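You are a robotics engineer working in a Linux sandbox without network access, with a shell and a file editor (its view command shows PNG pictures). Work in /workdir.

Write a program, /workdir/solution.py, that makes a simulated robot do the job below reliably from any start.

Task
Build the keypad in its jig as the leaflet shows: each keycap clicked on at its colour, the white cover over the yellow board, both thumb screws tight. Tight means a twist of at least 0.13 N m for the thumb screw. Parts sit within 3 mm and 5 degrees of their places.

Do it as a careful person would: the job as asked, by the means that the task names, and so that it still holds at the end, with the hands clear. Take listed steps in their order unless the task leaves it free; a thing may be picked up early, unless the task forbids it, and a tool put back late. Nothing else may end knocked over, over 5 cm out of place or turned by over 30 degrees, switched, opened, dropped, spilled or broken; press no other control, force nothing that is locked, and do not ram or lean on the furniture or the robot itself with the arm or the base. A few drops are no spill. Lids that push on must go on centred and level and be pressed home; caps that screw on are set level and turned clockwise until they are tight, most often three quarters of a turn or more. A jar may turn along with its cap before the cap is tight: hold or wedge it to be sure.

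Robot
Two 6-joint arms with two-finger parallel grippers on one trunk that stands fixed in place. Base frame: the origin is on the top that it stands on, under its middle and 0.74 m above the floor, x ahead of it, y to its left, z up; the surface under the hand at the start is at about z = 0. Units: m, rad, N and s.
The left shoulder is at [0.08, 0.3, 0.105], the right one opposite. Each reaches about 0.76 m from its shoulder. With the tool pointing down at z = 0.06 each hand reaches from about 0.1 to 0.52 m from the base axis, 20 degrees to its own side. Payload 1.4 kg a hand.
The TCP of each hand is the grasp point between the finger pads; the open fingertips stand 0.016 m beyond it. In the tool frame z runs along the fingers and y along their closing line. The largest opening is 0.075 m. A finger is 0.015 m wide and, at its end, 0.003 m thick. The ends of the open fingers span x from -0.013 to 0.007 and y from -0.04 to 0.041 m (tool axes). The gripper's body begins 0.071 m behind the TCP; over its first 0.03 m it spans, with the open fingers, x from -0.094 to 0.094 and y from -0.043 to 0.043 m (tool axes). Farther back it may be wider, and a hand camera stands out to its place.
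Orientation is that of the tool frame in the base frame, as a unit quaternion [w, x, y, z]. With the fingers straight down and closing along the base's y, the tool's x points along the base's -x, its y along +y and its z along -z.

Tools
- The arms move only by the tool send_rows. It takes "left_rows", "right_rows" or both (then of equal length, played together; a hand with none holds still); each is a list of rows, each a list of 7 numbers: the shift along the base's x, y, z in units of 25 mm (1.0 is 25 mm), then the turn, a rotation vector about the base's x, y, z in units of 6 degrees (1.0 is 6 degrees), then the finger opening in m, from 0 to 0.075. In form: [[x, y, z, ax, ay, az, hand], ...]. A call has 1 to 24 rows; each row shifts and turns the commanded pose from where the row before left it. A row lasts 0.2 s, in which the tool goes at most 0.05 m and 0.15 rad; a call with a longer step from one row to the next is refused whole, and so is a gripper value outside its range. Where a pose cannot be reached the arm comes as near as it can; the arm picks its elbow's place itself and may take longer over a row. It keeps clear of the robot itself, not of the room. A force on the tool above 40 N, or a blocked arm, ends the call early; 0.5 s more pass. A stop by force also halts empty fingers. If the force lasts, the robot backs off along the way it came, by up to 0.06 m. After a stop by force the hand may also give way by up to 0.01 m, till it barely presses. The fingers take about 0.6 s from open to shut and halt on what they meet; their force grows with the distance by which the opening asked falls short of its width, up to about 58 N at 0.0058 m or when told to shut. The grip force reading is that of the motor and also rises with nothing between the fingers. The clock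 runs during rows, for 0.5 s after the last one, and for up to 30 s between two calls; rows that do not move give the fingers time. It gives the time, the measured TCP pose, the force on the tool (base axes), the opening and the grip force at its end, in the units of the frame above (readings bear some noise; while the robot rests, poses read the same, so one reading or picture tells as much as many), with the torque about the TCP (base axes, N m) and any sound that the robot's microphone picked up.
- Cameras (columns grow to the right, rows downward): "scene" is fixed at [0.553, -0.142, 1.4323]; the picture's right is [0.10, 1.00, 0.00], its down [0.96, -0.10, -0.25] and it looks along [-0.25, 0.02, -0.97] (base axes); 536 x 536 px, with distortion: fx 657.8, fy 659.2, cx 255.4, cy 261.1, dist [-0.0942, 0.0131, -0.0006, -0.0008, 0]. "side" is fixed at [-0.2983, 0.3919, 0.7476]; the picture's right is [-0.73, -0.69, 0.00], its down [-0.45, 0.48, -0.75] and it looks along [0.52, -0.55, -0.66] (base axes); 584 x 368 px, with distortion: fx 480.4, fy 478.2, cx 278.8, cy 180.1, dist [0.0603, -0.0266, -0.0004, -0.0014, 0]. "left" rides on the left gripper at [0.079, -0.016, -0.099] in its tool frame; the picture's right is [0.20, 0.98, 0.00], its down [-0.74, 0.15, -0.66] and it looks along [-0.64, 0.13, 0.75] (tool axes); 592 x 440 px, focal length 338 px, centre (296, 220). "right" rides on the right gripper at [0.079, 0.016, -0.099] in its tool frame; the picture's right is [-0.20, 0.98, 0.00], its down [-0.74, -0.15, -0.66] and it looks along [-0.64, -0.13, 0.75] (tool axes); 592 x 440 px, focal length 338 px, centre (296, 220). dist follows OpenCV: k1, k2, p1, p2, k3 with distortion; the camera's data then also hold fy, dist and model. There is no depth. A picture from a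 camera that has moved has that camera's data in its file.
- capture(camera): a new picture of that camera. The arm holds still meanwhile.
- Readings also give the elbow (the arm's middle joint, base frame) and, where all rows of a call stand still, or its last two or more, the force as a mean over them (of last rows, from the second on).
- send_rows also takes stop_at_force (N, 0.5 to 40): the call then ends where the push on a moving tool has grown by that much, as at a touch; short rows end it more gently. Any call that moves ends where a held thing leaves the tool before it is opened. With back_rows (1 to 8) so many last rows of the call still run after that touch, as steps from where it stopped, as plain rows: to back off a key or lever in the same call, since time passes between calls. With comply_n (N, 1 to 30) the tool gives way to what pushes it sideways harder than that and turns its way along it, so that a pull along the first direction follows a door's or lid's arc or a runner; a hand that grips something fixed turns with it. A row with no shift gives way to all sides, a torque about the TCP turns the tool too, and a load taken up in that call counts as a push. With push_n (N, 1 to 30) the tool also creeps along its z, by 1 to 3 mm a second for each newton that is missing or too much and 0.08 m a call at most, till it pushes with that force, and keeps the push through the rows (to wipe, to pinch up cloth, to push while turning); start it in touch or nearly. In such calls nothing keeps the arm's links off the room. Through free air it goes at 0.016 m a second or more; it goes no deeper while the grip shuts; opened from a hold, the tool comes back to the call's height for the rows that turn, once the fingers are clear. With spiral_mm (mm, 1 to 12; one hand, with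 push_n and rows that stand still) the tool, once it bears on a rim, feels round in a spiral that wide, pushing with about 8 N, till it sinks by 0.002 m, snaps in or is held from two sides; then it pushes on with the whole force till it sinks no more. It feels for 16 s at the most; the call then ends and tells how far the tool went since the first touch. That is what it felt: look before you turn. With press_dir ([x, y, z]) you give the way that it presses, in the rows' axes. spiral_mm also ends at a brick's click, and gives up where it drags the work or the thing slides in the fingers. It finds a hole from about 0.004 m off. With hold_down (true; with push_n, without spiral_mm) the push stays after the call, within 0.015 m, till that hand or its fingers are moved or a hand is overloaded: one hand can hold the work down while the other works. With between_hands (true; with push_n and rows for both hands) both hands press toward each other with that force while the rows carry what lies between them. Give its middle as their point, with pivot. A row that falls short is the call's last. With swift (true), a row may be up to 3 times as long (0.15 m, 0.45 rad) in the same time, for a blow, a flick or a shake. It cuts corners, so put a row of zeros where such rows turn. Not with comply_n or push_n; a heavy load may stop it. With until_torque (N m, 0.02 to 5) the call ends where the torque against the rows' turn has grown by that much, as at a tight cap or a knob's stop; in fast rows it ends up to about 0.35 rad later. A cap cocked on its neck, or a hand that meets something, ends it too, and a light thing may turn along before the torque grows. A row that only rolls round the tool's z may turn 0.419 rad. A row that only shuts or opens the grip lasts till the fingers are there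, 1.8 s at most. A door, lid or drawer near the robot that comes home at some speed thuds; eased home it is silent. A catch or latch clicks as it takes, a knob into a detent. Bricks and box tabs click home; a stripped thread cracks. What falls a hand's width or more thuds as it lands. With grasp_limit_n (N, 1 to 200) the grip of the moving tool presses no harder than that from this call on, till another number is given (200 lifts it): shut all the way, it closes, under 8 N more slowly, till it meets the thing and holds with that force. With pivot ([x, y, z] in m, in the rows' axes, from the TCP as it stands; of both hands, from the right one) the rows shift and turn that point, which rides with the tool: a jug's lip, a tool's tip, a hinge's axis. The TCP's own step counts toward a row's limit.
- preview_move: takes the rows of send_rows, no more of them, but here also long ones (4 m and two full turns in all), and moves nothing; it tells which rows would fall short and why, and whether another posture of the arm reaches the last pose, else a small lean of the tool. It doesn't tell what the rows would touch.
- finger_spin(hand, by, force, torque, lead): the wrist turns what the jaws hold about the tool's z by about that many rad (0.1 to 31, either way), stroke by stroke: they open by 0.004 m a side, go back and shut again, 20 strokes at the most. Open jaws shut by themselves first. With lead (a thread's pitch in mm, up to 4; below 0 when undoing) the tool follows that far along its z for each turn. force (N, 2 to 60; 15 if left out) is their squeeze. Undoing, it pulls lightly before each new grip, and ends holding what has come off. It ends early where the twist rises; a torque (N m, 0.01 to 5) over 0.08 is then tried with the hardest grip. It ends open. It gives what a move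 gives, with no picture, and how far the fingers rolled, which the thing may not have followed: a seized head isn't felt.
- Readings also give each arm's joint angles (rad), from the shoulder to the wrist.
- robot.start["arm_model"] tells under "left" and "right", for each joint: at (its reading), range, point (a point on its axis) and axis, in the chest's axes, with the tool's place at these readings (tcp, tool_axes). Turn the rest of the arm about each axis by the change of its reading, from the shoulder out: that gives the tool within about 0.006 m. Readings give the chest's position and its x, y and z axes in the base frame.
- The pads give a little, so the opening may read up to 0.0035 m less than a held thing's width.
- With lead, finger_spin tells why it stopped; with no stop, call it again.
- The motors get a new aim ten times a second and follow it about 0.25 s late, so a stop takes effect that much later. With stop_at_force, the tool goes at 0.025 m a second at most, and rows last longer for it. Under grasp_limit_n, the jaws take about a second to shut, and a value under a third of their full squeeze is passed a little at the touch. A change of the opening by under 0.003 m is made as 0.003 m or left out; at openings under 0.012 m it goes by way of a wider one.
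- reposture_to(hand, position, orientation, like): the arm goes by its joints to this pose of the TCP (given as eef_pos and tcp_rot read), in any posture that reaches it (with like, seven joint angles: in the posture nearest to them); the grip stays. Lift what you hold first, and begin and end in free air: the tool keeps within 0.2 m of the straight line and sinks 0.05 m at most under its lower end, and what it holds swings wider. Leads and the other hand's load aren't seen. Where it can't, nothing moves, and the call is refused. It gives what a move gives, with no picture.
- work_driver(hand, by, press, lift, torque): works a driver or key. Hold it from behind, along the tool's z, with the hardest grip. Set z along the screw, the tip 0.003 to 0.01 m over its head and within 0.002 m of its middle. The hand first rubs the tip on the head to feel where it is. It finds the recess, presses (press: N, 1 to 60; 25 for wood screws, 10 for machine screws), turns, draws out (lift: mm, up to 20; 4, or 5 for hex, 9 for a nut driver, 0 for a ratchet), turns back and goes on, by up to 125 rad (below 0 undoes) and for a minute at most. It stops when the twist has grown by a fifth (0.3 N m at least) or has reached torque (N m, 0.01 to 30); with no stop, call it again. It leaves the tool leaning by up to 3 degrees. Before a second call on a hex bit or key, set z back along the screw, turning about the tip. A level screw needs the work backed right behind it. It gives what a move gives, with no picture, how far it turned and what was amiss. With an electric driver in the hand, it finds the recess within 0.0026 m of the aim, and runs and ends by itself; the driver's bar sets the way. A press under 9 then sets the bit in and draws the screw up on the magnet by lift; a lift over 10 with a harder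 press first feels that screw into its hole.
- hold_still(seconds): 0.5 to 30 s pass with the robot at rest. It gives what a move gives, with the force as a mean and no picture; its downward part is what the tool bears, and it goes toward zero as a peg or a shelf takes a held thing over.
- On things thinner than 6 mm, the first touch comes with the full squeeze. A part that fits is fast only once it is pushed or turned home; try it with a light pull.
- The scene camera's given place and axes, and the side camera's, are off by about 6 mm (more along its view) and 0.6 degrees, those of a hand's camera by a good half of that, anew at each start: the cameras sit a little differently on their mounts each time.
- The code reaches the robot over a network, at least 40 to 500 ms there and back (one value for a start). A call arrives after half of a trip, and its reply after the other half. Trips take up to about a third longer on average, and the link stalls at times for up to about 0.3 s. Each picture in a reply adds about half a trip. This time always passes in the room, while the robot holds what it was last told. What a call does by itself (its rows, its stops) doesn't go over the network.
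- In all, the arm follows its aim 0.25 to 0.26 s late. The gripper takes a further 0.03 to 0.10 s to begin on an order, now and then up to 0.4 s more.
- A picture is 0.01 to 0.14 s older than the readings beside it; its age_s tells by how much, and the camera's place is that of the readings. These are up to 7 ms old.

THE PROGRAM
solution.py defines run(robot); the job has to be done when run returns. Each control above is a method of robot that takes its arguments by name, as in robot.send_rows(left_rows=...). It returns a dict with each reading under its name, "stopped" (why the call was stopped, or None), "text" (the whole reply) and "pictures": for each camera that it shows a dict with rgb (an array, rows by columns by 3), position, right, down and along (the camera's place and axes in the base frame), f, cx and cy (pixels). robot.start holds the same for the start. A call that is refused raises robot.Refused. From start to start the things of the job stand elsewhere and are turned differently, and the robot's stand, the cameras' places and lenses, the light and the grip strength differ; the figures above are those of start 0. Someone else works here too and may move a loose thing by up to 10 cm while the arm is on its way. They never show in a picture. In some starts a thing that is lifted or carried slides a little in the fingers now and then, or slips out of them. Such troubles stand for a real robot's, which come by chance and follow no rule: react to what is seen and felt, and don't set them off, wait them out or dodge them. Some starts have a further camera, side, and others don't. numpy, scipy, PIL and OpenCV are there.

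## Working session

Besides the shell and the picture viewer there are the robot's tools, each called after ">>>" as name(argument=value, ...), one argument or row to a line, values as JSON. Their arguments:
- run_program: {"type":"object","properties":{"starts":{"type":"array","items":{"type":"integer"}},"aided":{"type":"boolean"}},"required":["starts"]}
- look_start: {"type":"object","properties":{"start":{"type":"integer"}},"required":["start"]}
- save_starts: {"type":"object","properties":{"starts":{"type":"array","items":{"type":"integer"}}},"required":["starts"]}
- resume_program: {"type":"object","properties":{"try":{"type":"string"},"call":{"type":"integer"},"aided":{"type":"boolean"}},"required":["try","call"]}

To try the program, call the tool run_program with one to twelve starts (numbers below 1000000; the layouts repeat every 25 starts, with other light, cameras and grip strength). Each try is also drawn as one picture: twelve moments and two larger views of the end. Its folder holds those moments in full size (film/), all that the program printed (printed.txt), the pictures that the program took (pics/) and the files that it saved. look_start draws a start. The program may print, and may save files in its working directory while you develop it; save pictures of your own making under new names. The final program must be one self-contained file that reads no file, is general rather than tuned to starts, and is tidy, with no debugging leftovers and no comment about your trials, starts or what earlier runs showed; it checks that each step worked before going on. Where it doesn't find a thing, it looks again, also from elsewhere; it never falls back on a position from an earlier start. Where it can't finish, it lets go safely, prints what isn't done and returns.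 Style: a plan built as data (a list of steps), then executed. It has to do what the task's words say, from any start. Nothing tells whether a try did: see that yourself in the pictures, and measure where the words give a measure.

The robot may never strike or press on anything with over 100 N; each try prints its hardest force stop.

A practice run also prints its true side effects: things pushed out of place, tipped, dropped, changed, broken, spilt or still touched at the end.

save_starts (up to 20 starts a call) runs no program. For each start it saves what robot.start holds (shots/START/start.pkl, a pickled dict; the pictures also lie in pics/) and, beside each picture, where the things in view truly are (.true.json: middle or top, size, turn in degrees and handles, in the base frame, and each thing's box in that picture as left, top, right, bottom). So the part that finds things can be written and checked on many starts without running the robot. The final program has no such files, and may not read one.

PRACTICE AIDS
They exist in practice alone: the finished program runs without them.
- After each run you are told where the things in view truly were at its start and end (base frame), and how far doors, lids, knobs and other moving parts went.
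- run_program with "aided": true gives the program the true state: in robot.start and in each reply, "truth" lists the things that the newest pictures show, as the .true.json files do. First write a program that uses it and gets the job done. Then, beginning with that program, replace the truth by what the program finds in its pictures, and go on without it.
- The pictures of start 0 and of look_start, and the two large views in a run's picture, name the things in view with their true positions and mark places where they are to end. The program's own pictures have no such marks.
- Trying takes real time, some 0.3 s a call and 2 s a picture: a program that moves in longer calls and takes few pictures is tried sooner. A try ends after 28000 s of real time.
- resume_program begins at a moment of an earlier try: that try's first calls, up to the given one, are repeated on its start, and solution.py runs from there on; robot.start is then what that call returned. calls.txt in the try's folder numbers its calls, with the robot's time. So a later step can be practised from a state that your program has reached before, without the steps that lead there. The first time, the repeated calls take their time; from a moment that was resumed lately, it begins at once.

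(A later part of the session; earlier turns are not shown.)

>>> run_program(
  starts=[716,701,702,703,704,705,706,707,708,709,710,711],
)

```text
start 716: the program ran to its end; ended at 246 s after 105 calls; force stops 0; side effects: none; picture: runs/057_start716/film.png
truly, at the start (base frame, m): grey keypad case middle [0.256, 0.095, 0.016], turned 93.0 degrees; yellow keypad board middle [-0.094, -0.132, 0.019], turned 80.0 degrees; white keypad cover middle [-0.343, 0.069, 0.011], turned 40.0 degrees; red keycap middle [0.394, 0.182, 0.008], turned 82.0 degrees; red keycap middle [0.175, 0.345, 0.008], turned 87.0 degrees; green keycap middle [0.228, 0.292, 0.008], turned 71.0 degrees; green keycap middle [0.328, 0.356, 0.008], turned -127.0 degrees; blue keycap middle [0.375, 0.509, 0.008], turned -5.0 degrees; blue keycap middle [0.188, 0.307, 0.008], turned 159.0 degrees; orange keycap middle [0.287, 0.286, 0.008], turned -35.0 degrees; orange keycap middle [0.382, 0.404, 0.008], turned 166.0 degrees; black keycap middle [0.348, 0.25, 0.008], turned -43.0 degrees; black keycap middle [0.414, 0.363, 0.008], turned -69.0 degrees; thumb screw middle [0.224, 0.418, 0.017], turned 69.0 degrees; thumb screw middle [0.24, 0.459, 0.017], turned 69.0 degrees; screw block middle [0.232, 0.439, 0.007], turned 69.0 degrees
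truly, at the end (base frame, m): grey keypad case middle [0.256, 0.095, 0.016], turned 93.0 degrees; yellow keypad board middle [-0.094, -0.132, 0.019], turned 80.0 degrees; white keypad cover middle [-0.343, 0.069, 0.011], turned 40.0 degrees; red keycap middle [0.394, 0.182, 0.008], turned 82.0 degrees; red keycap middle [0.175, 0.345, 0.008], turned 87.0 degrees; green keycap middle [0.228, 0.292, 0.008], turned 71.0 degrees; green keycap middle [0.328, 0.356, 0.008], turned -127.0 degrees; blue keycap middle [0.375, 0.509, 0.008], turned -5.0 degrees; blue keycap middle [0.188, 0.307, 0.008], turned 159.0 degrees; orange keycap middle [0.287, 0.286, 0.008], turned -35.0 degrees; orange keycap middle [0.382, 0.404, 0.008], turned 166.0 degrees; black keycap middle [0.348, 0.25, 0.008], turned -43.0 degrees; black keycap middle [0.414, 0.363, 0.008], turned -69.0 degrees; thumb screw middle [0.224, 0.418, 0.017], turned 69.0 degrees; thumb screw middle [0.24, 0.459, 0.017], turned 69.0 degrees; screw block middle [0.232, 0.439, 0.007], turned 69.0 degrees
Trouble: the case is out of reach
Trouble: the case is out of reach
Trouble: the case is out of reach
Trouble: the case is out of reach
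Trouble: the case is out of reach
Trouble: the case is out of reach
Trouble: the case is out of reach
Trouble: the case is out of reach
Trouble: the case is out of reach
Could not set the case into the jig. Not done: set the case into the jig; set the board onto its pins; click on the next red keycap; click on the next red keycap; click on the next green keycap; click on the next green keycap; click on the next blue keycap; click on the next blue keycap; click on the next orange keycap; click on the next orange keycap; click on the next black keycap; click on the next black keycap; put on the cover; put in the first thumb screw; put in the second thumb screw; tighten the first thumb screw; tighten the second thumb screw; take the hands away

start 701: the program ran to its end; ended at 1124 s after 562 calls; force stops 0; side effects: none; picture: runs/057_start701/film.png
truly, at the start (base frame, m): grey keypad case middle [0.096, 0.142, 0.016], turned -154.0 degrees; yellow keypad board middle [0.237, 0.353, 0.019], turned -96.0 degrees; white keypad cover middle [0.366, 0.164, 0.011], turned 89.0 degrees; red keycap middle [0.237, -0.413, 0.008], turned -39.0 degrees; red keycap middle [0.35, -0.168, 0.008], turned -66.0 degrees; green keycap middle [0.22, -0.193, 0.008], turned -58.0 degrees; green keycap middle [0.317, -0.237, 0.008], turned -55.0 degrees; blue keycap middle [0.246, -0.458, 0.008], turned 159.0 degrees; blue keycap middle [0.307, -0.297, 0.008], turned -118.0 degrees; orange keycap middle [0.154, -0.21, 0.008], turned -78.0 degrees; orange keycap middle [0.221, -0.498, 0.008], turned 34.0 degrees; black keycap middle [0.135, -0.31, 0.008], turned -139.0 degrees; black keycap middle [0.355, -0.408, 0.008], turned 46.0 degrees; thumb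 screw middle [0.191, -0.095, 0.013], turned -2.0 degrees; thumb screw middle [0.44, -0.285, 0.017], turned -70.0 degrees; screw block middle [0.432, -0.265, 0.007], turned -70.0 degrees
truly, at the end (base frame, m): grey keypad case middle [0.285, 0.014, 0.024], turned -90.0 degrees; yellow keypad board middle [0.285, 0.02, 0.032], turned -90.0 degrees; white keypad cover middle [0.284, 0.02, 0.031], turned -90.0 degrees; red keycap middle [0.297, 0.094, 0.04], turned -9.0 degrees; red keycap middle [0.272, 0.094, 0.04], turned 69.0 degrees; green keycap middle [0.272, 0.062, 0.04], turned -132.0 degrees; green keycap middle [0.297, 0.062, 0.04], turned -54.0 degrees; blue keycap middle [0.297, 0.03, 0.04], turned -141.0 degrees; blue keycap middle [0.272, 0.03, 0.04], turned -28.0 degrees; orange keycap middle [0.273, -0.002, 0.04], turned -3.0 degrees; orange keycap middle [0.298, -0.002, 0.04], turned 74.0 degrees; black keycap middle [0.273, -0.034, 0.04], turned -157.0 degrees; black keycap middle [0.298, -0.034, 0.04], turned 45.0 degrees; thumb screw middle [0.284, 0.126, 0.046], turned -27.0 degrees; thumb screw middle [0.285, -0.086, 0.046], turned -61.0 degrees; board rest middle [0.237, 0.353, 0.007], turned -96.0 degrees
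Trouble: the orange keycap slipped out of the fingers
Trouble: the black keycap is out of reach
The keypad is built.

start 702: the program ran to its end; ended at 1266 s after 513 calls; force stops 0; side effects: none; picture: runs/057_start702/film.png
truly, at the start (base frame, m): grey keypad case middle [0.158, 0.092, 0.016], turned -81.0 degrees; yellow keypad board middle [0.242, 0.36, 0.019], turned -96.0 degrees; white keypad cover middle [0.499, 0.341, 0.011], turned 158.0 degrees; red keycap middle [0.235, -0.154, 0.008], turned -179.0 degrees; red keycap middle [0.365, -0.093, 0.008], turned -102.0 degrees; green keycap middle [0.262, -0.025, 0.008], turned -97.0 degrees; green keycap middle [0.299, -0.225, 0.008], turned -15.0 degrees; blue keycap middle [0.238, -0.245, 0.008], turned -120.0 degrees; blue keycap middle [0.205, -0.1, 0.008], turned -179.0 degrees; orange keycap middle [0.263, -0.118, 0.008], turned -115.0 degrees; orange keycap middle [0.171, -0.381, 0.008], turned -149.0 degrees; black keycap middle [0.273, -0.174, 0.008], turned -167.0 degrees; black keycap middle [0.183, -0.173, 0.008], turned -75.0 degrees; thumb screw middle [0.386, -0.223, 0.017], turned -96.0 degrees; thumb screw middle [0.382, -0.267, 0.017], turned -96.0 degrees; screw block middle [0.384, -0.245, 0.007], turned -96.0 degrees
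truly, at the end (base frame, m): grey keypad case middle [0.335, 0.064, 0.024], turned -90.0 degrees; yellow keypad board middle [0.335, 0.07, 0.032], turned -90.0 degrees; white keypad cover middle [0.335, 0.07, 0.031], turned -90.0 degrees; red keycap middle [0.348, 0.144, 0.04], turned 166.0 degrees; red keycap middle [0.323, 0.144, 0.04], turned -133.0 degrees; green keycap middle [0.323, 0.112, 0.04], turned -157.0 degrees; green keycap middle [0.348, 0.112, 0.04], turned -16.0 degrees; blue keycap middle [0.348, 0.08, 0.04], turned -106.0 degrees; blue keycap middle [0.323, 0.08, 0.04], turned -104.0 degrees; orange keycap middle [0.323, 0.048, 0.04], turned 139.0 degrees; orange keycap middle [0.348, 0.048, 0.04], turned -75.0 degrees; black keycap middle [0.322, 0.016, 0.04], turned 104.0 degrees; black keycap middle [0.347, 0.016, 0.04], turned -166.0 degrees; thumb screw middle [0.336, 0.176, 0.046], turned -44.0 degrees; thumb screw middle [0.335, -0.036, 0.046], turned -118.0 degrees; board rest middle [0.242, 0.36, 0.007], turned -96.0 degrees
The keypad is built.

start 703: the program ran to its end; ended at 1138 s after 551 calls; force stops 0; side effects: none; picture: runs/057_start703/film.png
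truly, at the start (base frame, m): grey keypad case middle [0.234, 0.172, 0.016], turned -92.0 degrees; yellow keypad board middle [0.237, 0.449, 0.019], turned -119.0 degrees; white keypad cover middle [0.461, 0.549, 0.011], turned 32.0 degrees; red keycap middle [0.28, -0.227, 0.008], turned -9.0 degrees; red keycap middle [0.356, -0.015, 0.008], turned 10.0 degrees; green keycap middle [0.169, 0.076, 0.008], turned -54.0 degrees; green keycap middle [0.284, -0.117, 0.008], turned 125.0 degrees; blue keycap middle [0.378, -0.183, 0.008], turned 89.0 degrees; blue keycap middle [0.176, -0.071, 0.008], turned -88.0 degrees; orange keycap middle [0.392, 0.024, 0.008], turned -122.0 degrees; orange keycap middle [0.208, -0.193, 0.008], turned 24.0 degrees; black keycap middle [0.231, -0.112, 0.008], turned -87.0 degrees; black keycap middle [0.337, -0.261, 0.008], turned 104.0 degrees; thumb screw middle [0.509, -0.124, 0.013], turned -97.0 degrees; thumb screw middle [0.458, -0.076, 0.013], turned -175.0 degrees; leaflet middle [0.586, 0.165, 0.133], turned -89.0 degrees
truly, at the end (base frame, m): grey keypad case middle [0.334, 0.164, 0.024], turned -90.0 degrees; yellow keypad board middle [0.334, 0.17, 0.032], turned -90.0 degrees; white keypad cover middle [0.334, 0.17, 0.031], turned -90.0 degrees; red keycap middle [0.347, 0.244, 0.04], turned 81.0 degrees; red keycap middle [0.322, 0.244, 0.04], turned 130.0 degrees; green keycap middle [0.322, 0.212, 0.04], turned -83.0 degrees; green keycap middle [0.347, 0.212, 0.04], turned -175.0 degrees; blue keycap middle [0.347, 0.18, 0.04], turned -150.0 degrees; blue keycap middle [0.322, 0.18, 0.04], turned -74.0 degrees; orange keycap middle [0.322, 0.148, 0.04], turned 178.0 degrees; orange keycap middle [0.347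, 0.148, 0.04], turned 127.0 degrees; black keycap middle [0.322, 0.116, 0.04], turned 167.0 degrees; black keycap middle [0.347, 0.116, 0.04], turned -167.0 degrees; thumb screw middle [0.334, 0.064, 0.046], turned -142.0 degrees; thumb screw middle [0.334, 0.276, 0.046], turned 141.0 degrees; board rest middle [0.237, 0.449, 0.007], turned -119.0 degrees
Trouble: the blue keycap is not where it was
The keypad is built.

start 704: the program ran to its end; ended at 1172 s after 560 calls; force stops 0; side effects: none; picture: runs/057_start704/film.png
truly, at the start (base frame, m): grey keypad case middle [0.214, 0.207, 0.016], turned -101.0 degrees; yellow keypad board middle [0.159, 0.456, 0.019], turned -65.0 degrees; white keypad cover middle [0.367, 0.508, 0.011], turned -89.0 degrees; red keycap middle [0.168, -0.096, 0.008], turned 141.0 degrees; red keycap middle [0.269, -0.044, 0.008], turned -113.0 degrees; green keycap middle [0.067, 0.041, 0.008], turned 136.0 degrees; green keycap middle [0.386, -0.077, 0.008], turned -67.0 degrees; blue keycap middle [0.266, -0.174, 0.008], turned 72.0 degrees; blue keycap middle [0.142, -0.144, 0.008], turned 105.0 degrees; orange keycap middle [0.253, -0.098, 0.008], turned -86.0 degrees; orange keycap middle [0.369, -0.183, 0.008], turned -105.0 degrees; black keycap middle [0.259, -0.132, 0.008], turned 70.0 degrees; black keycap middle [0.309, -0.234, 0.008], turned -110.0 degrees; thumb screw middle [0.376, -0.13, 0.013], turned 151.0 degrees; thumb screw middle [0.433, -0.079, 0.017], turned -92.0 degrees; screw block middle [0.434, -0.057, 0.007], turned -92.0 degrees
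truly, at the end (base frame, m): grey keypad case middle [0.335, 0.163, 0.024], turned -90.0 degrees; yellow keypad board middle [0.335, 0.169, 0.032], turned -90.0 degrees; white keypad cover middle [0.335, 0.17, 0.031], turned -90.0 degrees; red keycap middle [0.347, 0.243, 0.04], turned 171.0 degrees; red keycap middle [0.322, 0.243, 0.04], turned -68.0 degrees; green keycap middle [0.347, 0.211, 0.04], turned -179.0 degrees; green keycap middle [0.322, 0.211, 0.04], turned 144.0 degrees; blue keycap middle [0.322, 0.179, 0.04], turned 102.0 degrees; blue keycap middle [0.347, 0.179, 0.04], turned 46.0 degrees; orange keycap middle [0.323, 0.147, 0.04], turned -174.0 degrees; orange keycap middle [0.348, 0.147, 0.04], turned 15.0 degrees; black keycap middle [0.323, 0.115, 0.04], turned -33.0 degrees; black keycap middle [0.348, 0.115, 0.04], turned -34.0 degrees; thumb screw middle [0.335, 0.064, 0.046], turned 133.0 degrees; thumb screw middle [0.334, 0.276, 0.046], turned -120.0 degrees; board rest middle [0.159, 0.456, 0.007], turned -65.0 degrees
Trouble: the blue keycap is not where it was
The keypad is built.

start 705: the program ran to its end; ended at 1118 s after 546 calls; force stops 0; side effects: none; picture: runs/057_start705/film.png
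truly, at the start (base frame, m): grey keypad case middle [0.186, 0.192, 0.016], turned -106.0 degrees; yellow keypad board middle [0.179, 0.452, 0.019], turned -88.0 degrees; white keypad cover middle [0.491, 0.464, 0.011], turned 12.0 degrees; red keycap middle [0.274, -0.224, 0.008], turned -147.0 degrees; red keycap middle [0.222, 0.001, 0.008], turned -81.0 degrees; green keycap middle [0.393, 0.009, 0.008], turned 72.0 degrees; green keycap middle [0.262, -0.166, 0.008], turned -122.0 degrees; blue keycap middle [0.336, -0.272, 0.008], turned 50.0 degrees; blue keycap middle [0.122, -0.05, 0.008], turned 63.0 degrees; orange keycap middle [0.331, -0.075, 0.008], turned -157.0 degrees; orange keycap middle [0.079, -0.171, 0.008], turned 112.0 degrees; black keycap middle [0.269, -0.106, 0.008], turned -117.0 degrees; black keycap middle [0.32, -0.179, 0.008], turned -49.0 degrees; thumb screw middle [0.531, -0.089, 0.013], turned -169.0 degrees; thumb screw middle [0.385, -0.172, 0.017], turned -90.0 degrees; screw block middle [0.385, -0.15, 0.007], turned -90.0 degrees
truly, at the end (base frame, m): grey keypad case middle [0.334, 0.114, 0.024], turned -90.0 degrees; yellow keypad board middle [0.334, 0.12, 0.032], turned -90.0 degrees; white keypad cover middle [0.335, 0.12, 0.031], turned -90.0 degrees; red keycap middle [0.347, 0.194, 0.04], turned -54.0 degrees; red keycap middle [0.322, 0.194, 0.04], turned -36.0 degrees; green keycap middle [0.322, 0.162, 0.04], turned 12.0 degrees; green keycap middle [0.347, 0.162, 0.04], turned -61.0 degrees; blue keycap middle [0.347, 0.13, 0.04], turned -173.0 degrees; blue keycap middle [0.322, 0.13, 0.04], turned 63.0 degrees; orange keycap middle [0.322, 0.098, 0.04], turned -51.0 degrees; orange keycap middle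 [0.347, 0.098, 0.04], turned -8.0 degrees; black keycap middle [0.322, 0.066, 0.04], turned -11.0 degrees; black keycap middle [0.347, 0.066, 0.04], turned -64.0 degrees; thumb screw middle [0.334, 0.226, 0.046], turned 175.0 degrees; thumb screw middle [0.334, 0.014, 0.046], turned -171.0 degrees; board rest middle [0.179, 0.452, 0.007], turned -88.0 degrees
Trouble: the red keycap is not where it was
The keypad is built.

start 706: the program ran to its end; ended at 1111 s after 446 calls; force stops 0; side effects: none; picture: runs/057_start706/film.png
truly, at the start (base frame, m): grey keypad case middle [0.218, -0.049, 0.016], turned -103.0 degrees; yellow keypad board middle [0.222, 0.197, 0.019], turned -85.0 degrees; white keypad cover middle [0.423, 0.061, 0.011], turned -95.0 degrees; red keycap middle [0.12, -0.457, 0.008], turned -107.0 degrees; red keycap middle [0.44, -0.254, 0.008], turned 13.0 degrees; green keycap middle [0.155, -0.236, 0.008], turned -52.0 degrees; green keycap middle [0.256, -0.409, 0.008], turned -53.0 degrees; blue keycap middle [0.339, -0.435, 0.008], turned 43.0 degrees; blue keycap middle [0.123, -0.388, 0.008], turned -151.0 degrees; orange keycap middle [0.26, -0.269, 0.008], turned -102.0 degrees; orange keycap middle [0.317, -0.528, 0.008], turned -8.0 degrees; black keycap middle [0.308, -0.387, 0.008], turned -161.0 degrees; black keycap middle [0.179, -0.48, 0.008], turned -119.0 degrees; thumb screw middle [0.385, -0.378, 0.017], turned -90.0 degrees; thumb screw middle [0.354, -0.318, 0.013], turned 124.0 degrees; board rest middle [0.222, 0.197, 0.007], turned -85.0 degrees
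truly, at the end (base frame, m): grey keypad case middle [0.334, -0.137, 0.024], turned -90.0 degrees; yellow keypad board middle [0.334, -0.131, 0.032], turned -90.0 degrees; white keypad cover middle [0.334, -0.131, 0.031], turned -90.0 degrees; red keycap middle [0.347, -0.057, 0.04], turned -17.0 degrees; red keycap middle [0.322, -0.057, 0.04], turned -122.0 degrees; green keycap middle [0.322, -0.089, 0.04], turned 37.0 degrees; green keycap middle [0.347, -0.089, 0.04], turned -8.0 degrees; blue keycap middle [0.322, -0.121, 0.04], turned 147.0 degrees; blue keycap middle [0.347, -0.121, 0.04], turned 179.0 degrees; orange keycap middle [0.322, -0.153, 0.04], turned -28.0 degrees; orange keycap middle [0.347, -0.153, 0.04], turned 51.0 degrees; black keycap middle [0.322, -0.185, 0.04], turned -56.0 degrees; black keycap middle [0.347, -0.185, 0.04], turned -74.0 degrees; thumb screw middle [0.334, -0.237, 0.046], turned -87.0 degrees; thumb screw middle [0.334, -0.025, 0.046], turned -173.0 degrees; board rest middle [0.222, 0.197, 0.007], turned -85.0 degrees
The keypad is built.

start 707: the program ran to its end; ended at 986 s after 460 calls; force stops 0; side effects: none; picture: runs/057_start707/film.png
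truly, at the start (base frame, m): grey keypad case middle [0.229, -0.064, 0.016], turned -94.0 degrees; yellow keypad board middle [0.263, 0.179, 0.019], turned -89.0 degrees; white keypad cover middle [0.433, 0.257, 0.011], turned 52.0 degrees; red keycap middle [0.054, -0.477, 0.008], turned 81.0 degrees; red keycap middle [0.414, -0.245, 0.008], turned 31.0 degrees; green keycap middle [0.206, -0.257, 0.008], turned -26.0 degrees; green keycap middle [0.251, -0.42, 0.008], turned 76.0 degrees; blue keycap middle [0.206, -0.491, 0.008], turned 4.0 degrees; blue keycap middle [0.175, -0.43, 0.008], turned 54.0 degrees; orange keycap middle [0.384, -0.305, 0.008], turned -124.0 degrees; orange keycap middle [0.359, -0.64, 0.008], turned -78.0 degrees; black keycap middle [0.284, -0.364, 0.008], turned 113.0 degrees; black keycap middle [0.257, -0.513, 0.008], turned -52.0 degrees; thumb screw middle [0.387, -0.411, 0.017], turned -96.0 degrees; thumb screw middle [0.382, -0.455, 0.017], turned -96.0 degrees; screw block middle [0.385, -0.433, 0.007], turned -96.0 degrees
truly, at the end (base frame, m): grey keypad case middle [0.335, -0.137, 0.024], turned -90.0 degrees; yellow keypad board middle [0.335, -0.13, 0.032], turned -90.0 degrees; white keypad cover middle [0.335, -0.13, 0.031], turned -90.0 degrees; red keycap middle [0.347, -0.056, 0.04], turned -174.0 degrees; red keycap middle [0.322, -0.056, 0.04], turned -30.0 degrees; green keycap middle [0.323, -0.088, 0.04], turned 79.0 degrees; green keycap middle [0.348, -0.088, 0.04], turned 119.0 degrees; blue keycap middle [0.348, -0.12, 0.04], turned 79.0 degrees; blue keycap middle [0.323, -0.12, 0.04], turned -156.0 degrees; orange keycap middle [0.323, -0.152, 0.04], turned -124.0 degrees; orange keycap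 middle [0.348, -0.152, 0.04], turned -80.0 degrees; black keycap middle [0.323, -0.184, 0.04], turned -142.0 degrees; black keycap middle [0.348, -0.184, 0.04], turned -23.0 degrees; thumb screw middle [0.334, -0.025, 0.046], turned -30.0 degrees; thumb screw middle [0.335, -0.237, 0.046], turned -86.0 degrees; screw block middle [0.387, -0.433, 0.007], turned -95.0 degrees
The keypad is built.

start 708: the program ran to its end; ended at 1205 s after 595 calls; force stops 0; side effects: none; picture: runs/057_start708/film.png
truly, at the start (base frame, m): grey keypad case middle [0.206, 0.216, 0.016], turned 100.0 degrees; yellow keypad board middle [0.219, 0.473, 0.019], turned -125.0 degrees; white keypad cover middle [0.406, 0.473, 0.011], turned -67.0 degrees; red keycap middle [0.153, -0.095, 0.008], turned -95.0 degrees; red keycap middle [0.27, 0.042, 0.008], turned 46.0 degrees; green keycap middle [0.173, -0.012, 0.008], turned -97.0 degrees; green keycap middle [0.195, -0.142, 0.008], turned -62.0 degrees; blue keycap middle [0.272, -0.286, 0.008], turned 58.0 degrees; blue keycap middle [0.289, -0.157, 0.008], turned 15.0 degrees; orange keycap middle [0.333, -0.098, 0.008], turned -74.0 degrees; orange keycap middle [0.261, -0.211, 0.008], turned 106.0 degrees; black keycap middle [0.311, 0.001, 0.008], turned -82.0 degrees; black keycap middle [0.271, -0.097, 0.008], turned 51.0 degrees; thumb screw middle [0.45, 0.08, 0.013], turned -55.0 degrees; thumb screw middle [0.452, 0.001, 0.013], turned 107.0 degrees; leaflet middle [0.595, 0.172, 0.133], turned -91.0 degrees
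truly, at the end (base frame, m): grey keypad case middle [0.334, 0.163, 0.024], turned -90.0 degrees; yellow keypad board middle [0.335, 0.169, 0.032], turned -90.0 degrees; white keypad cover middle [0.335, 0.17, 0.031], turned -90.0 degrees; red keycap middle [0.347, 0.243, 0.04], turned -80.0 degrees; red keycap middle [0.322, 0.243, 0.04], turned 30.0 degrees; green keycap middle [0.322, 0.211, 0.04], turned -82.0 degrees; green keycap middle [0.347, 0.211, 0.04], turned 4.0 degrees; blue keycap middle [0.347, 0.179, 0.04], turned 176.0 degrees; blue keycap middle [0.322, 0.179, 0.04], turned -123.0 degrees; orange keycap middle [0.322, 0.147, 0.04], turned 31.0 degrees; orange keycap middle [0.347, 0.147, 0.04], turned -149.0 degrees; black keycap middle [0.322, 0.115, 0.04], turned -68.0 degrees; black keycap middle [0.347, 0.115, 0.04], turned -54.0 degrees; thumb screw middle [0.334, 0.275, 0.046], turned 83.0 degrees; thumb screw middle [0.334, 0.063, 0.046], turned 124.0 degrees; board rest middle [0.22, 0.473, 0.007], turned -125.0 degrees
Trouble: the green keycap slipped out of the fingers
Trouble: the blue keycap slipped out of the fingers
Trouble: the blue keycap is not where it was
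Trouble: the cover slipped out of the fingers
The keypad is built.

start 709: the program ran to its end; ended at 1262 s after 537 calls; force stops 0; side effects: none; picture: runs/057_start709/film.png
truly, at the start (base frame, m): grey keypad case middle [0.194, 0.182, 0.016], turned 107.0 degrees; yellow keypad board middle [0.207, 0.515, 0.019], turned -59.0 degrees; white keypad cover middle [0.526, 0.533, 0.011], turned -149.0 degrees; red keycap middle [0.156, -0.128, 0.008], turned -21.0 degrees; red keycap middle [0.251, 0.007, 0.008], turned -132.0 degrees; green keycap middle [0.164, -0.019, 0.008], turned 58.0 degrees; green keycap middle [0.192, -0.083, 0.008], turned -130.0 degrees; blue keycap middle [0.195, -0.219, 0.008], turned -109.0 degrees; blue keycap middle [0.287, -0.19, 0.008], turned 13.0 degrees; orange keycap middle [0.445, -0.076, 0.008], turned 43.0 degrees; orange keycap middle [0.224, -0.181, 0.008], turned -6.0 degrees; black keycap middle [0.34, -0.089, 0.008], turned 124.0 degrees; black keycap middle [0.407, -0.23, 0.008], turned 10.0 degrees; thumb screw middle [0.336, -0.031, 0.013], turned 175.0 degrees; thumb screw middle [0.542, -0.09, 0.013], turned -131.0 degrees; leaflet middle [0.509, 0.188, 0.133], turned -87.0 degrees
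truly, at the end (base frame, m): grey keypad case middle [0.335, 0.163, 0.024], turned -90.0 degrees; yellow keypad board middle [0.335, 0.169, 0.032], turned -90.0 degrees; white keypad cover middle [0.335, 0.169, 0.031], turned -90.0 degrees; red keycap middle [0.348, 0.243, 0.04], turned 38.0 degrees; red keycap middle [0.323, 0.243, 0.04], turned -88.0 degrees; green keycap middle [0.323, 0.211, 0.04], turned 73.0 degrees; green keycap middle [0.348, 0.211, 0.04], turned -55.0 degrees; blue keycap middle [0.348, 0.179, 0.04], turned -6.0 degrees; blue keycap middle [0.323, 0.179, 0.04], turned -93.0 degrees; orange keycap middle [0.323, 0.147, 0.04], turned 42.0 degrees; orange keycap middle [0.348, 0.147, 0.04], turned 70.0 degrees; black keycap middle [0.323, 0.115, 0.04], turned 124.0 degrees; black keycap middle [0.348, 0.115, 0.04], turned 99.0 degrees; thumb screw middle [0.335, 0.276, 0.046], turned 72.0 degrees; thumb screw middle [0.335, 0.064, 0.046], turned 90.0 degrees; board rest middle [0.207, 0.515, 0.007], turned -59.0 degrees
The keypad is built.

start 710: the program ran to its end; ended at 1078 s after 509 calls; force stops 0; side effects: none; picture: runs/057_start710/film.png
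truly, at the start (base frame, m): grey keypad case middle [0.161, -0.107, 0.016], turned 109.0 degrees; yellow keypad board middle [0.262, 0.185, 0.019], turned -65.0 degrees; white keypad cover middle [0.467, 0.094, 0.011], turned 150.0 degrees; red keycap middle [0.135, -0.513, 0.008], turned -32.0 degrees; red keycap middle [0.268, -0.27, 0.008], turned -155.0 degrees; green keycap middle [0.251, -0.336, 0.008], turned -22.0 degrees; green keycap middle [0.256, -0.452, 0.008], turned 102.0 degrees; blue keycap middle [0.425, -0.58, 0.008], turned -116.0 degrees; blue keycap middle [0.205, -0.383, 0.008], turned 115.0 degrees; orange keycap middle [0.329, -0.398, 0.008], turned -15.0 degrees; orange keycap middle [0.28, -0.59, 0.008], turned 143.0 degrees; black keycap middle [0.156, -0.307, 0.008], turned -117.0 degrees; black keycap middle [0.373, -0.488, 0.008], turned 103.0 degrees; thumb screw middle [0.397, -0.308, 0.017], turned -99.0 degrees; thumb screw middle [0.39, -0.352, 0.017], turned -99.0 degrees; board rest middle [0.262, 0.185, 0.007], turned -65.0 degrees
truly, at the end (base frame, m): grey keypad case middle [0.335, -0.136, 0.024], turned -90.0 degrees; yellow keypad board middle [0.335, -0.13, 0.032], turned -90.0 degrees; white keypad cover middle [0.335, -0.13, 0.031], turned -90.0 degrees; red keycap middle [0.348, -0.056, 0.04], turned 42.0 degrees; red keycap middle [0.323, -0.056, 0.04], turned -110.0 degrees; green keycap middle [0.323, -0.088, 0.04], turned 83.0 degrees; green keycap middle [0.348, -0.088, 0.04], turned 162.0 degrees; blue keycap middle [0.348, -0.12, 0.04], turned 19.0 degrees; blue keycap middle [0.323, -0.12, 0.04], turned -110.0 degrees; orange keycap middle [0.323, -0.152, 0.04], turned 123.0 degrees; orange keycap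 middle [0.348, -0.152, 0.04], turned -156.0 degrees; black keycap middle [0.323, -0.184, 0.04], turned -162.0 degrees; black keycap middle [0.348, -0.184, 0.04], turned 117.0 degrees; thumb screw middle [0.334, -0.024, 0.046], turned -56.0 degrees; thumb screw middle [0.335, -0.236, 0.046], turned -108.0 degrees; screw block middle [0.395, -0.33, 0.007], turned -98.0 degrees
Trouble: the orange keycap is not where it was
The keypad is built.

start 711: the program ran to its end; ended at 1079 s after 496 calls; force stops 0; side effects: none; picture: runs/057_start711/film.png
truly, at the start (base frame, m): grey keypad case middle [0.124, 0.008, 0.016], turned -97.0 degrees; yellow keypad board middle [0.191, 0.41, 0.019], turned -56.0 degrees; white keypad cover middle [0.439, 0.526, 0.011], turned -27.0 degrees; red keycap middle [0.266, -0.169, 0.008], turned 116.0 degrees; red keycap middle [0.334, -0.115, 0.008], turned 42.0 degrees; green keycap middle [0.343, -0.076, 0.008], turned -63.0 degrees; green keycap middle [0.229, -0.161, 0.008], turned -109.0 degrees; blue keycap middle [0.251, -0.26, 0.008], turned 144.0 degrees; blue keycap middle [0.199, -0.235, 0.008], turned -148.0 degrees; orange keycap middle [0.267, -0.053, 0.008], turned 126.0 degrees; orange keycap middle [0.292, -0.284, 0.008], turned -118.0 degrees; black keycap middle [0.235, -0.098, 0.008], turned -90.0 degrees; black keycap middle [0.325, -0.221, 0.008], turned -66.0 degrees; thumb screw middle [0.404, -0.105, 0.017], turned -93.0 degrees; thumb screw middle [0.41, -0.203, 0.013], turned 79.0 degrees; leaflet middle [0.507, 0.202, 0.133], turned -88.0 degrees
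truly, at the end (base frame, m): grey keypad case middle [0.334, 0.113, 0.024], turned -90.0 degrees; yellow keypad board middle [0.335, 0.119, 0.032], turned -90.0 degrees; white keypad cover middle [0.335, 0.119, 0.031], turned -90.0 degrees; red keycap middle [0.347, 0.193, 0.04], turned 176.0 degrees; red keycap middle [0.322, 0.193, 0.04], turned 149.0 degrees; green keycap middle [0.322, 0.161, 0.04], turned 179.0 degrees; green keycap middle [0.347, 0.161, 0.04], turned -34.0 degrees; blue keycap middle [0.347, 0.129, 0.04], turned -171.0 degrees; blue keycap middle [0.322, 0.129, 0.04], turned 136.0 degrees; orange keycap middle [0.322, 0.097, 0.04], turned 130.0 degrees; orange keycap middle [0.347, 0.097, 0.04], turned -118.0 degrees; black keycap middle [0.322, 0.065, 0.04], turned -135.0 degrees; black keycap middle [0.347, 0.065, 0.04], turned -80.0 degrees; thumb screw middle [0.334, 0.226, 0.046], turned -120.0 degrees; thumb screw middle [0.334, 0.014, 0.046], turned 169.0 degrees; board rest middle [0.191, 0.41, 0.007], turned -56.0 degrees
Trouble: the thumb screw slipped out of the fingers
The keypad is built.
```

```bash
cd /workdir; cmp solution.py final_c.py && echo "solution.py == tested build"; grep -n -A6 "def spin" solution.py; grep -n "finger_spin" -A2 solution.py; grep -n -E "open\(|pickle|truth|import (os|sys|time)" solution.py; grep -h "slipped" runs/055_*/printed.txt runs/057_*/printed.txt | wc -l; grep -l "slipped" runs/055_*/printed.txt runs/057_*/printed.txt | wc -l; grep -l "not where it was" runs/055_*/printed.txt runs/057_*/printed.txt | wc -l
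```

```text
solution.py == tested build
819:    def spin(self, angle):
820-        """One clockwise stroke on a screw's head, ending with open fingers; tells why it stopped early, if it did."""
821-        self.note(self.robot.finger_spin(hand=self.side, by=float(angle), force=30, torque=0.2, lead=0.8))
822-        stopped = self.reply["stopped"]
823-        self.relax()
824-        return stopped or ""
825-
821:        self.note(self.robot.finger_spin(hand=self.side, by=float(angle), force=30, torque=0.2, lead=0.8))
822-        stopped = self.reply["stopped"]
823-        self.relax()
8
5
9
```

View /workdir/runs/057_start708/film.png

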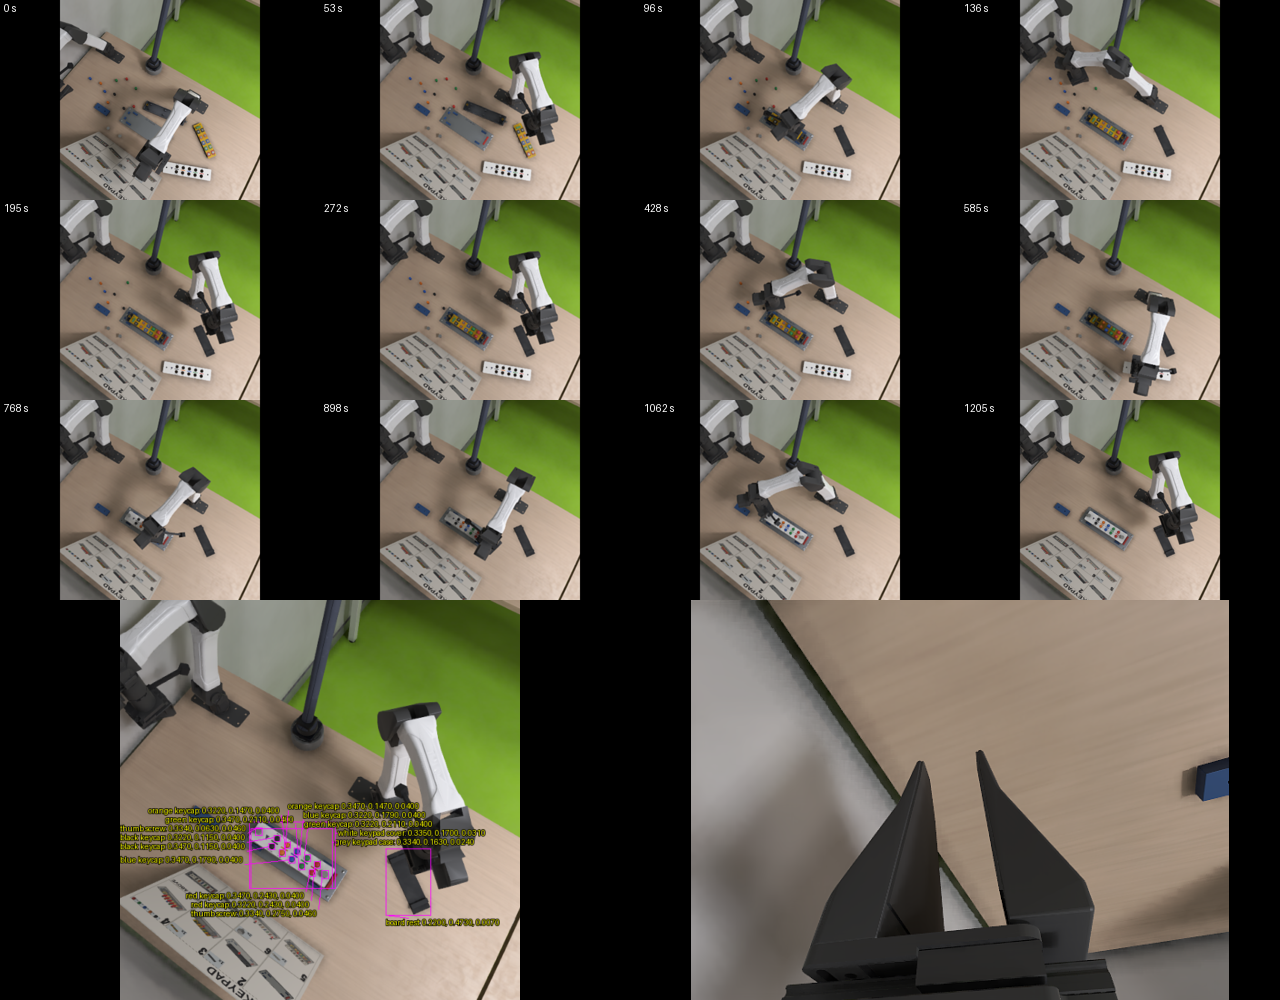

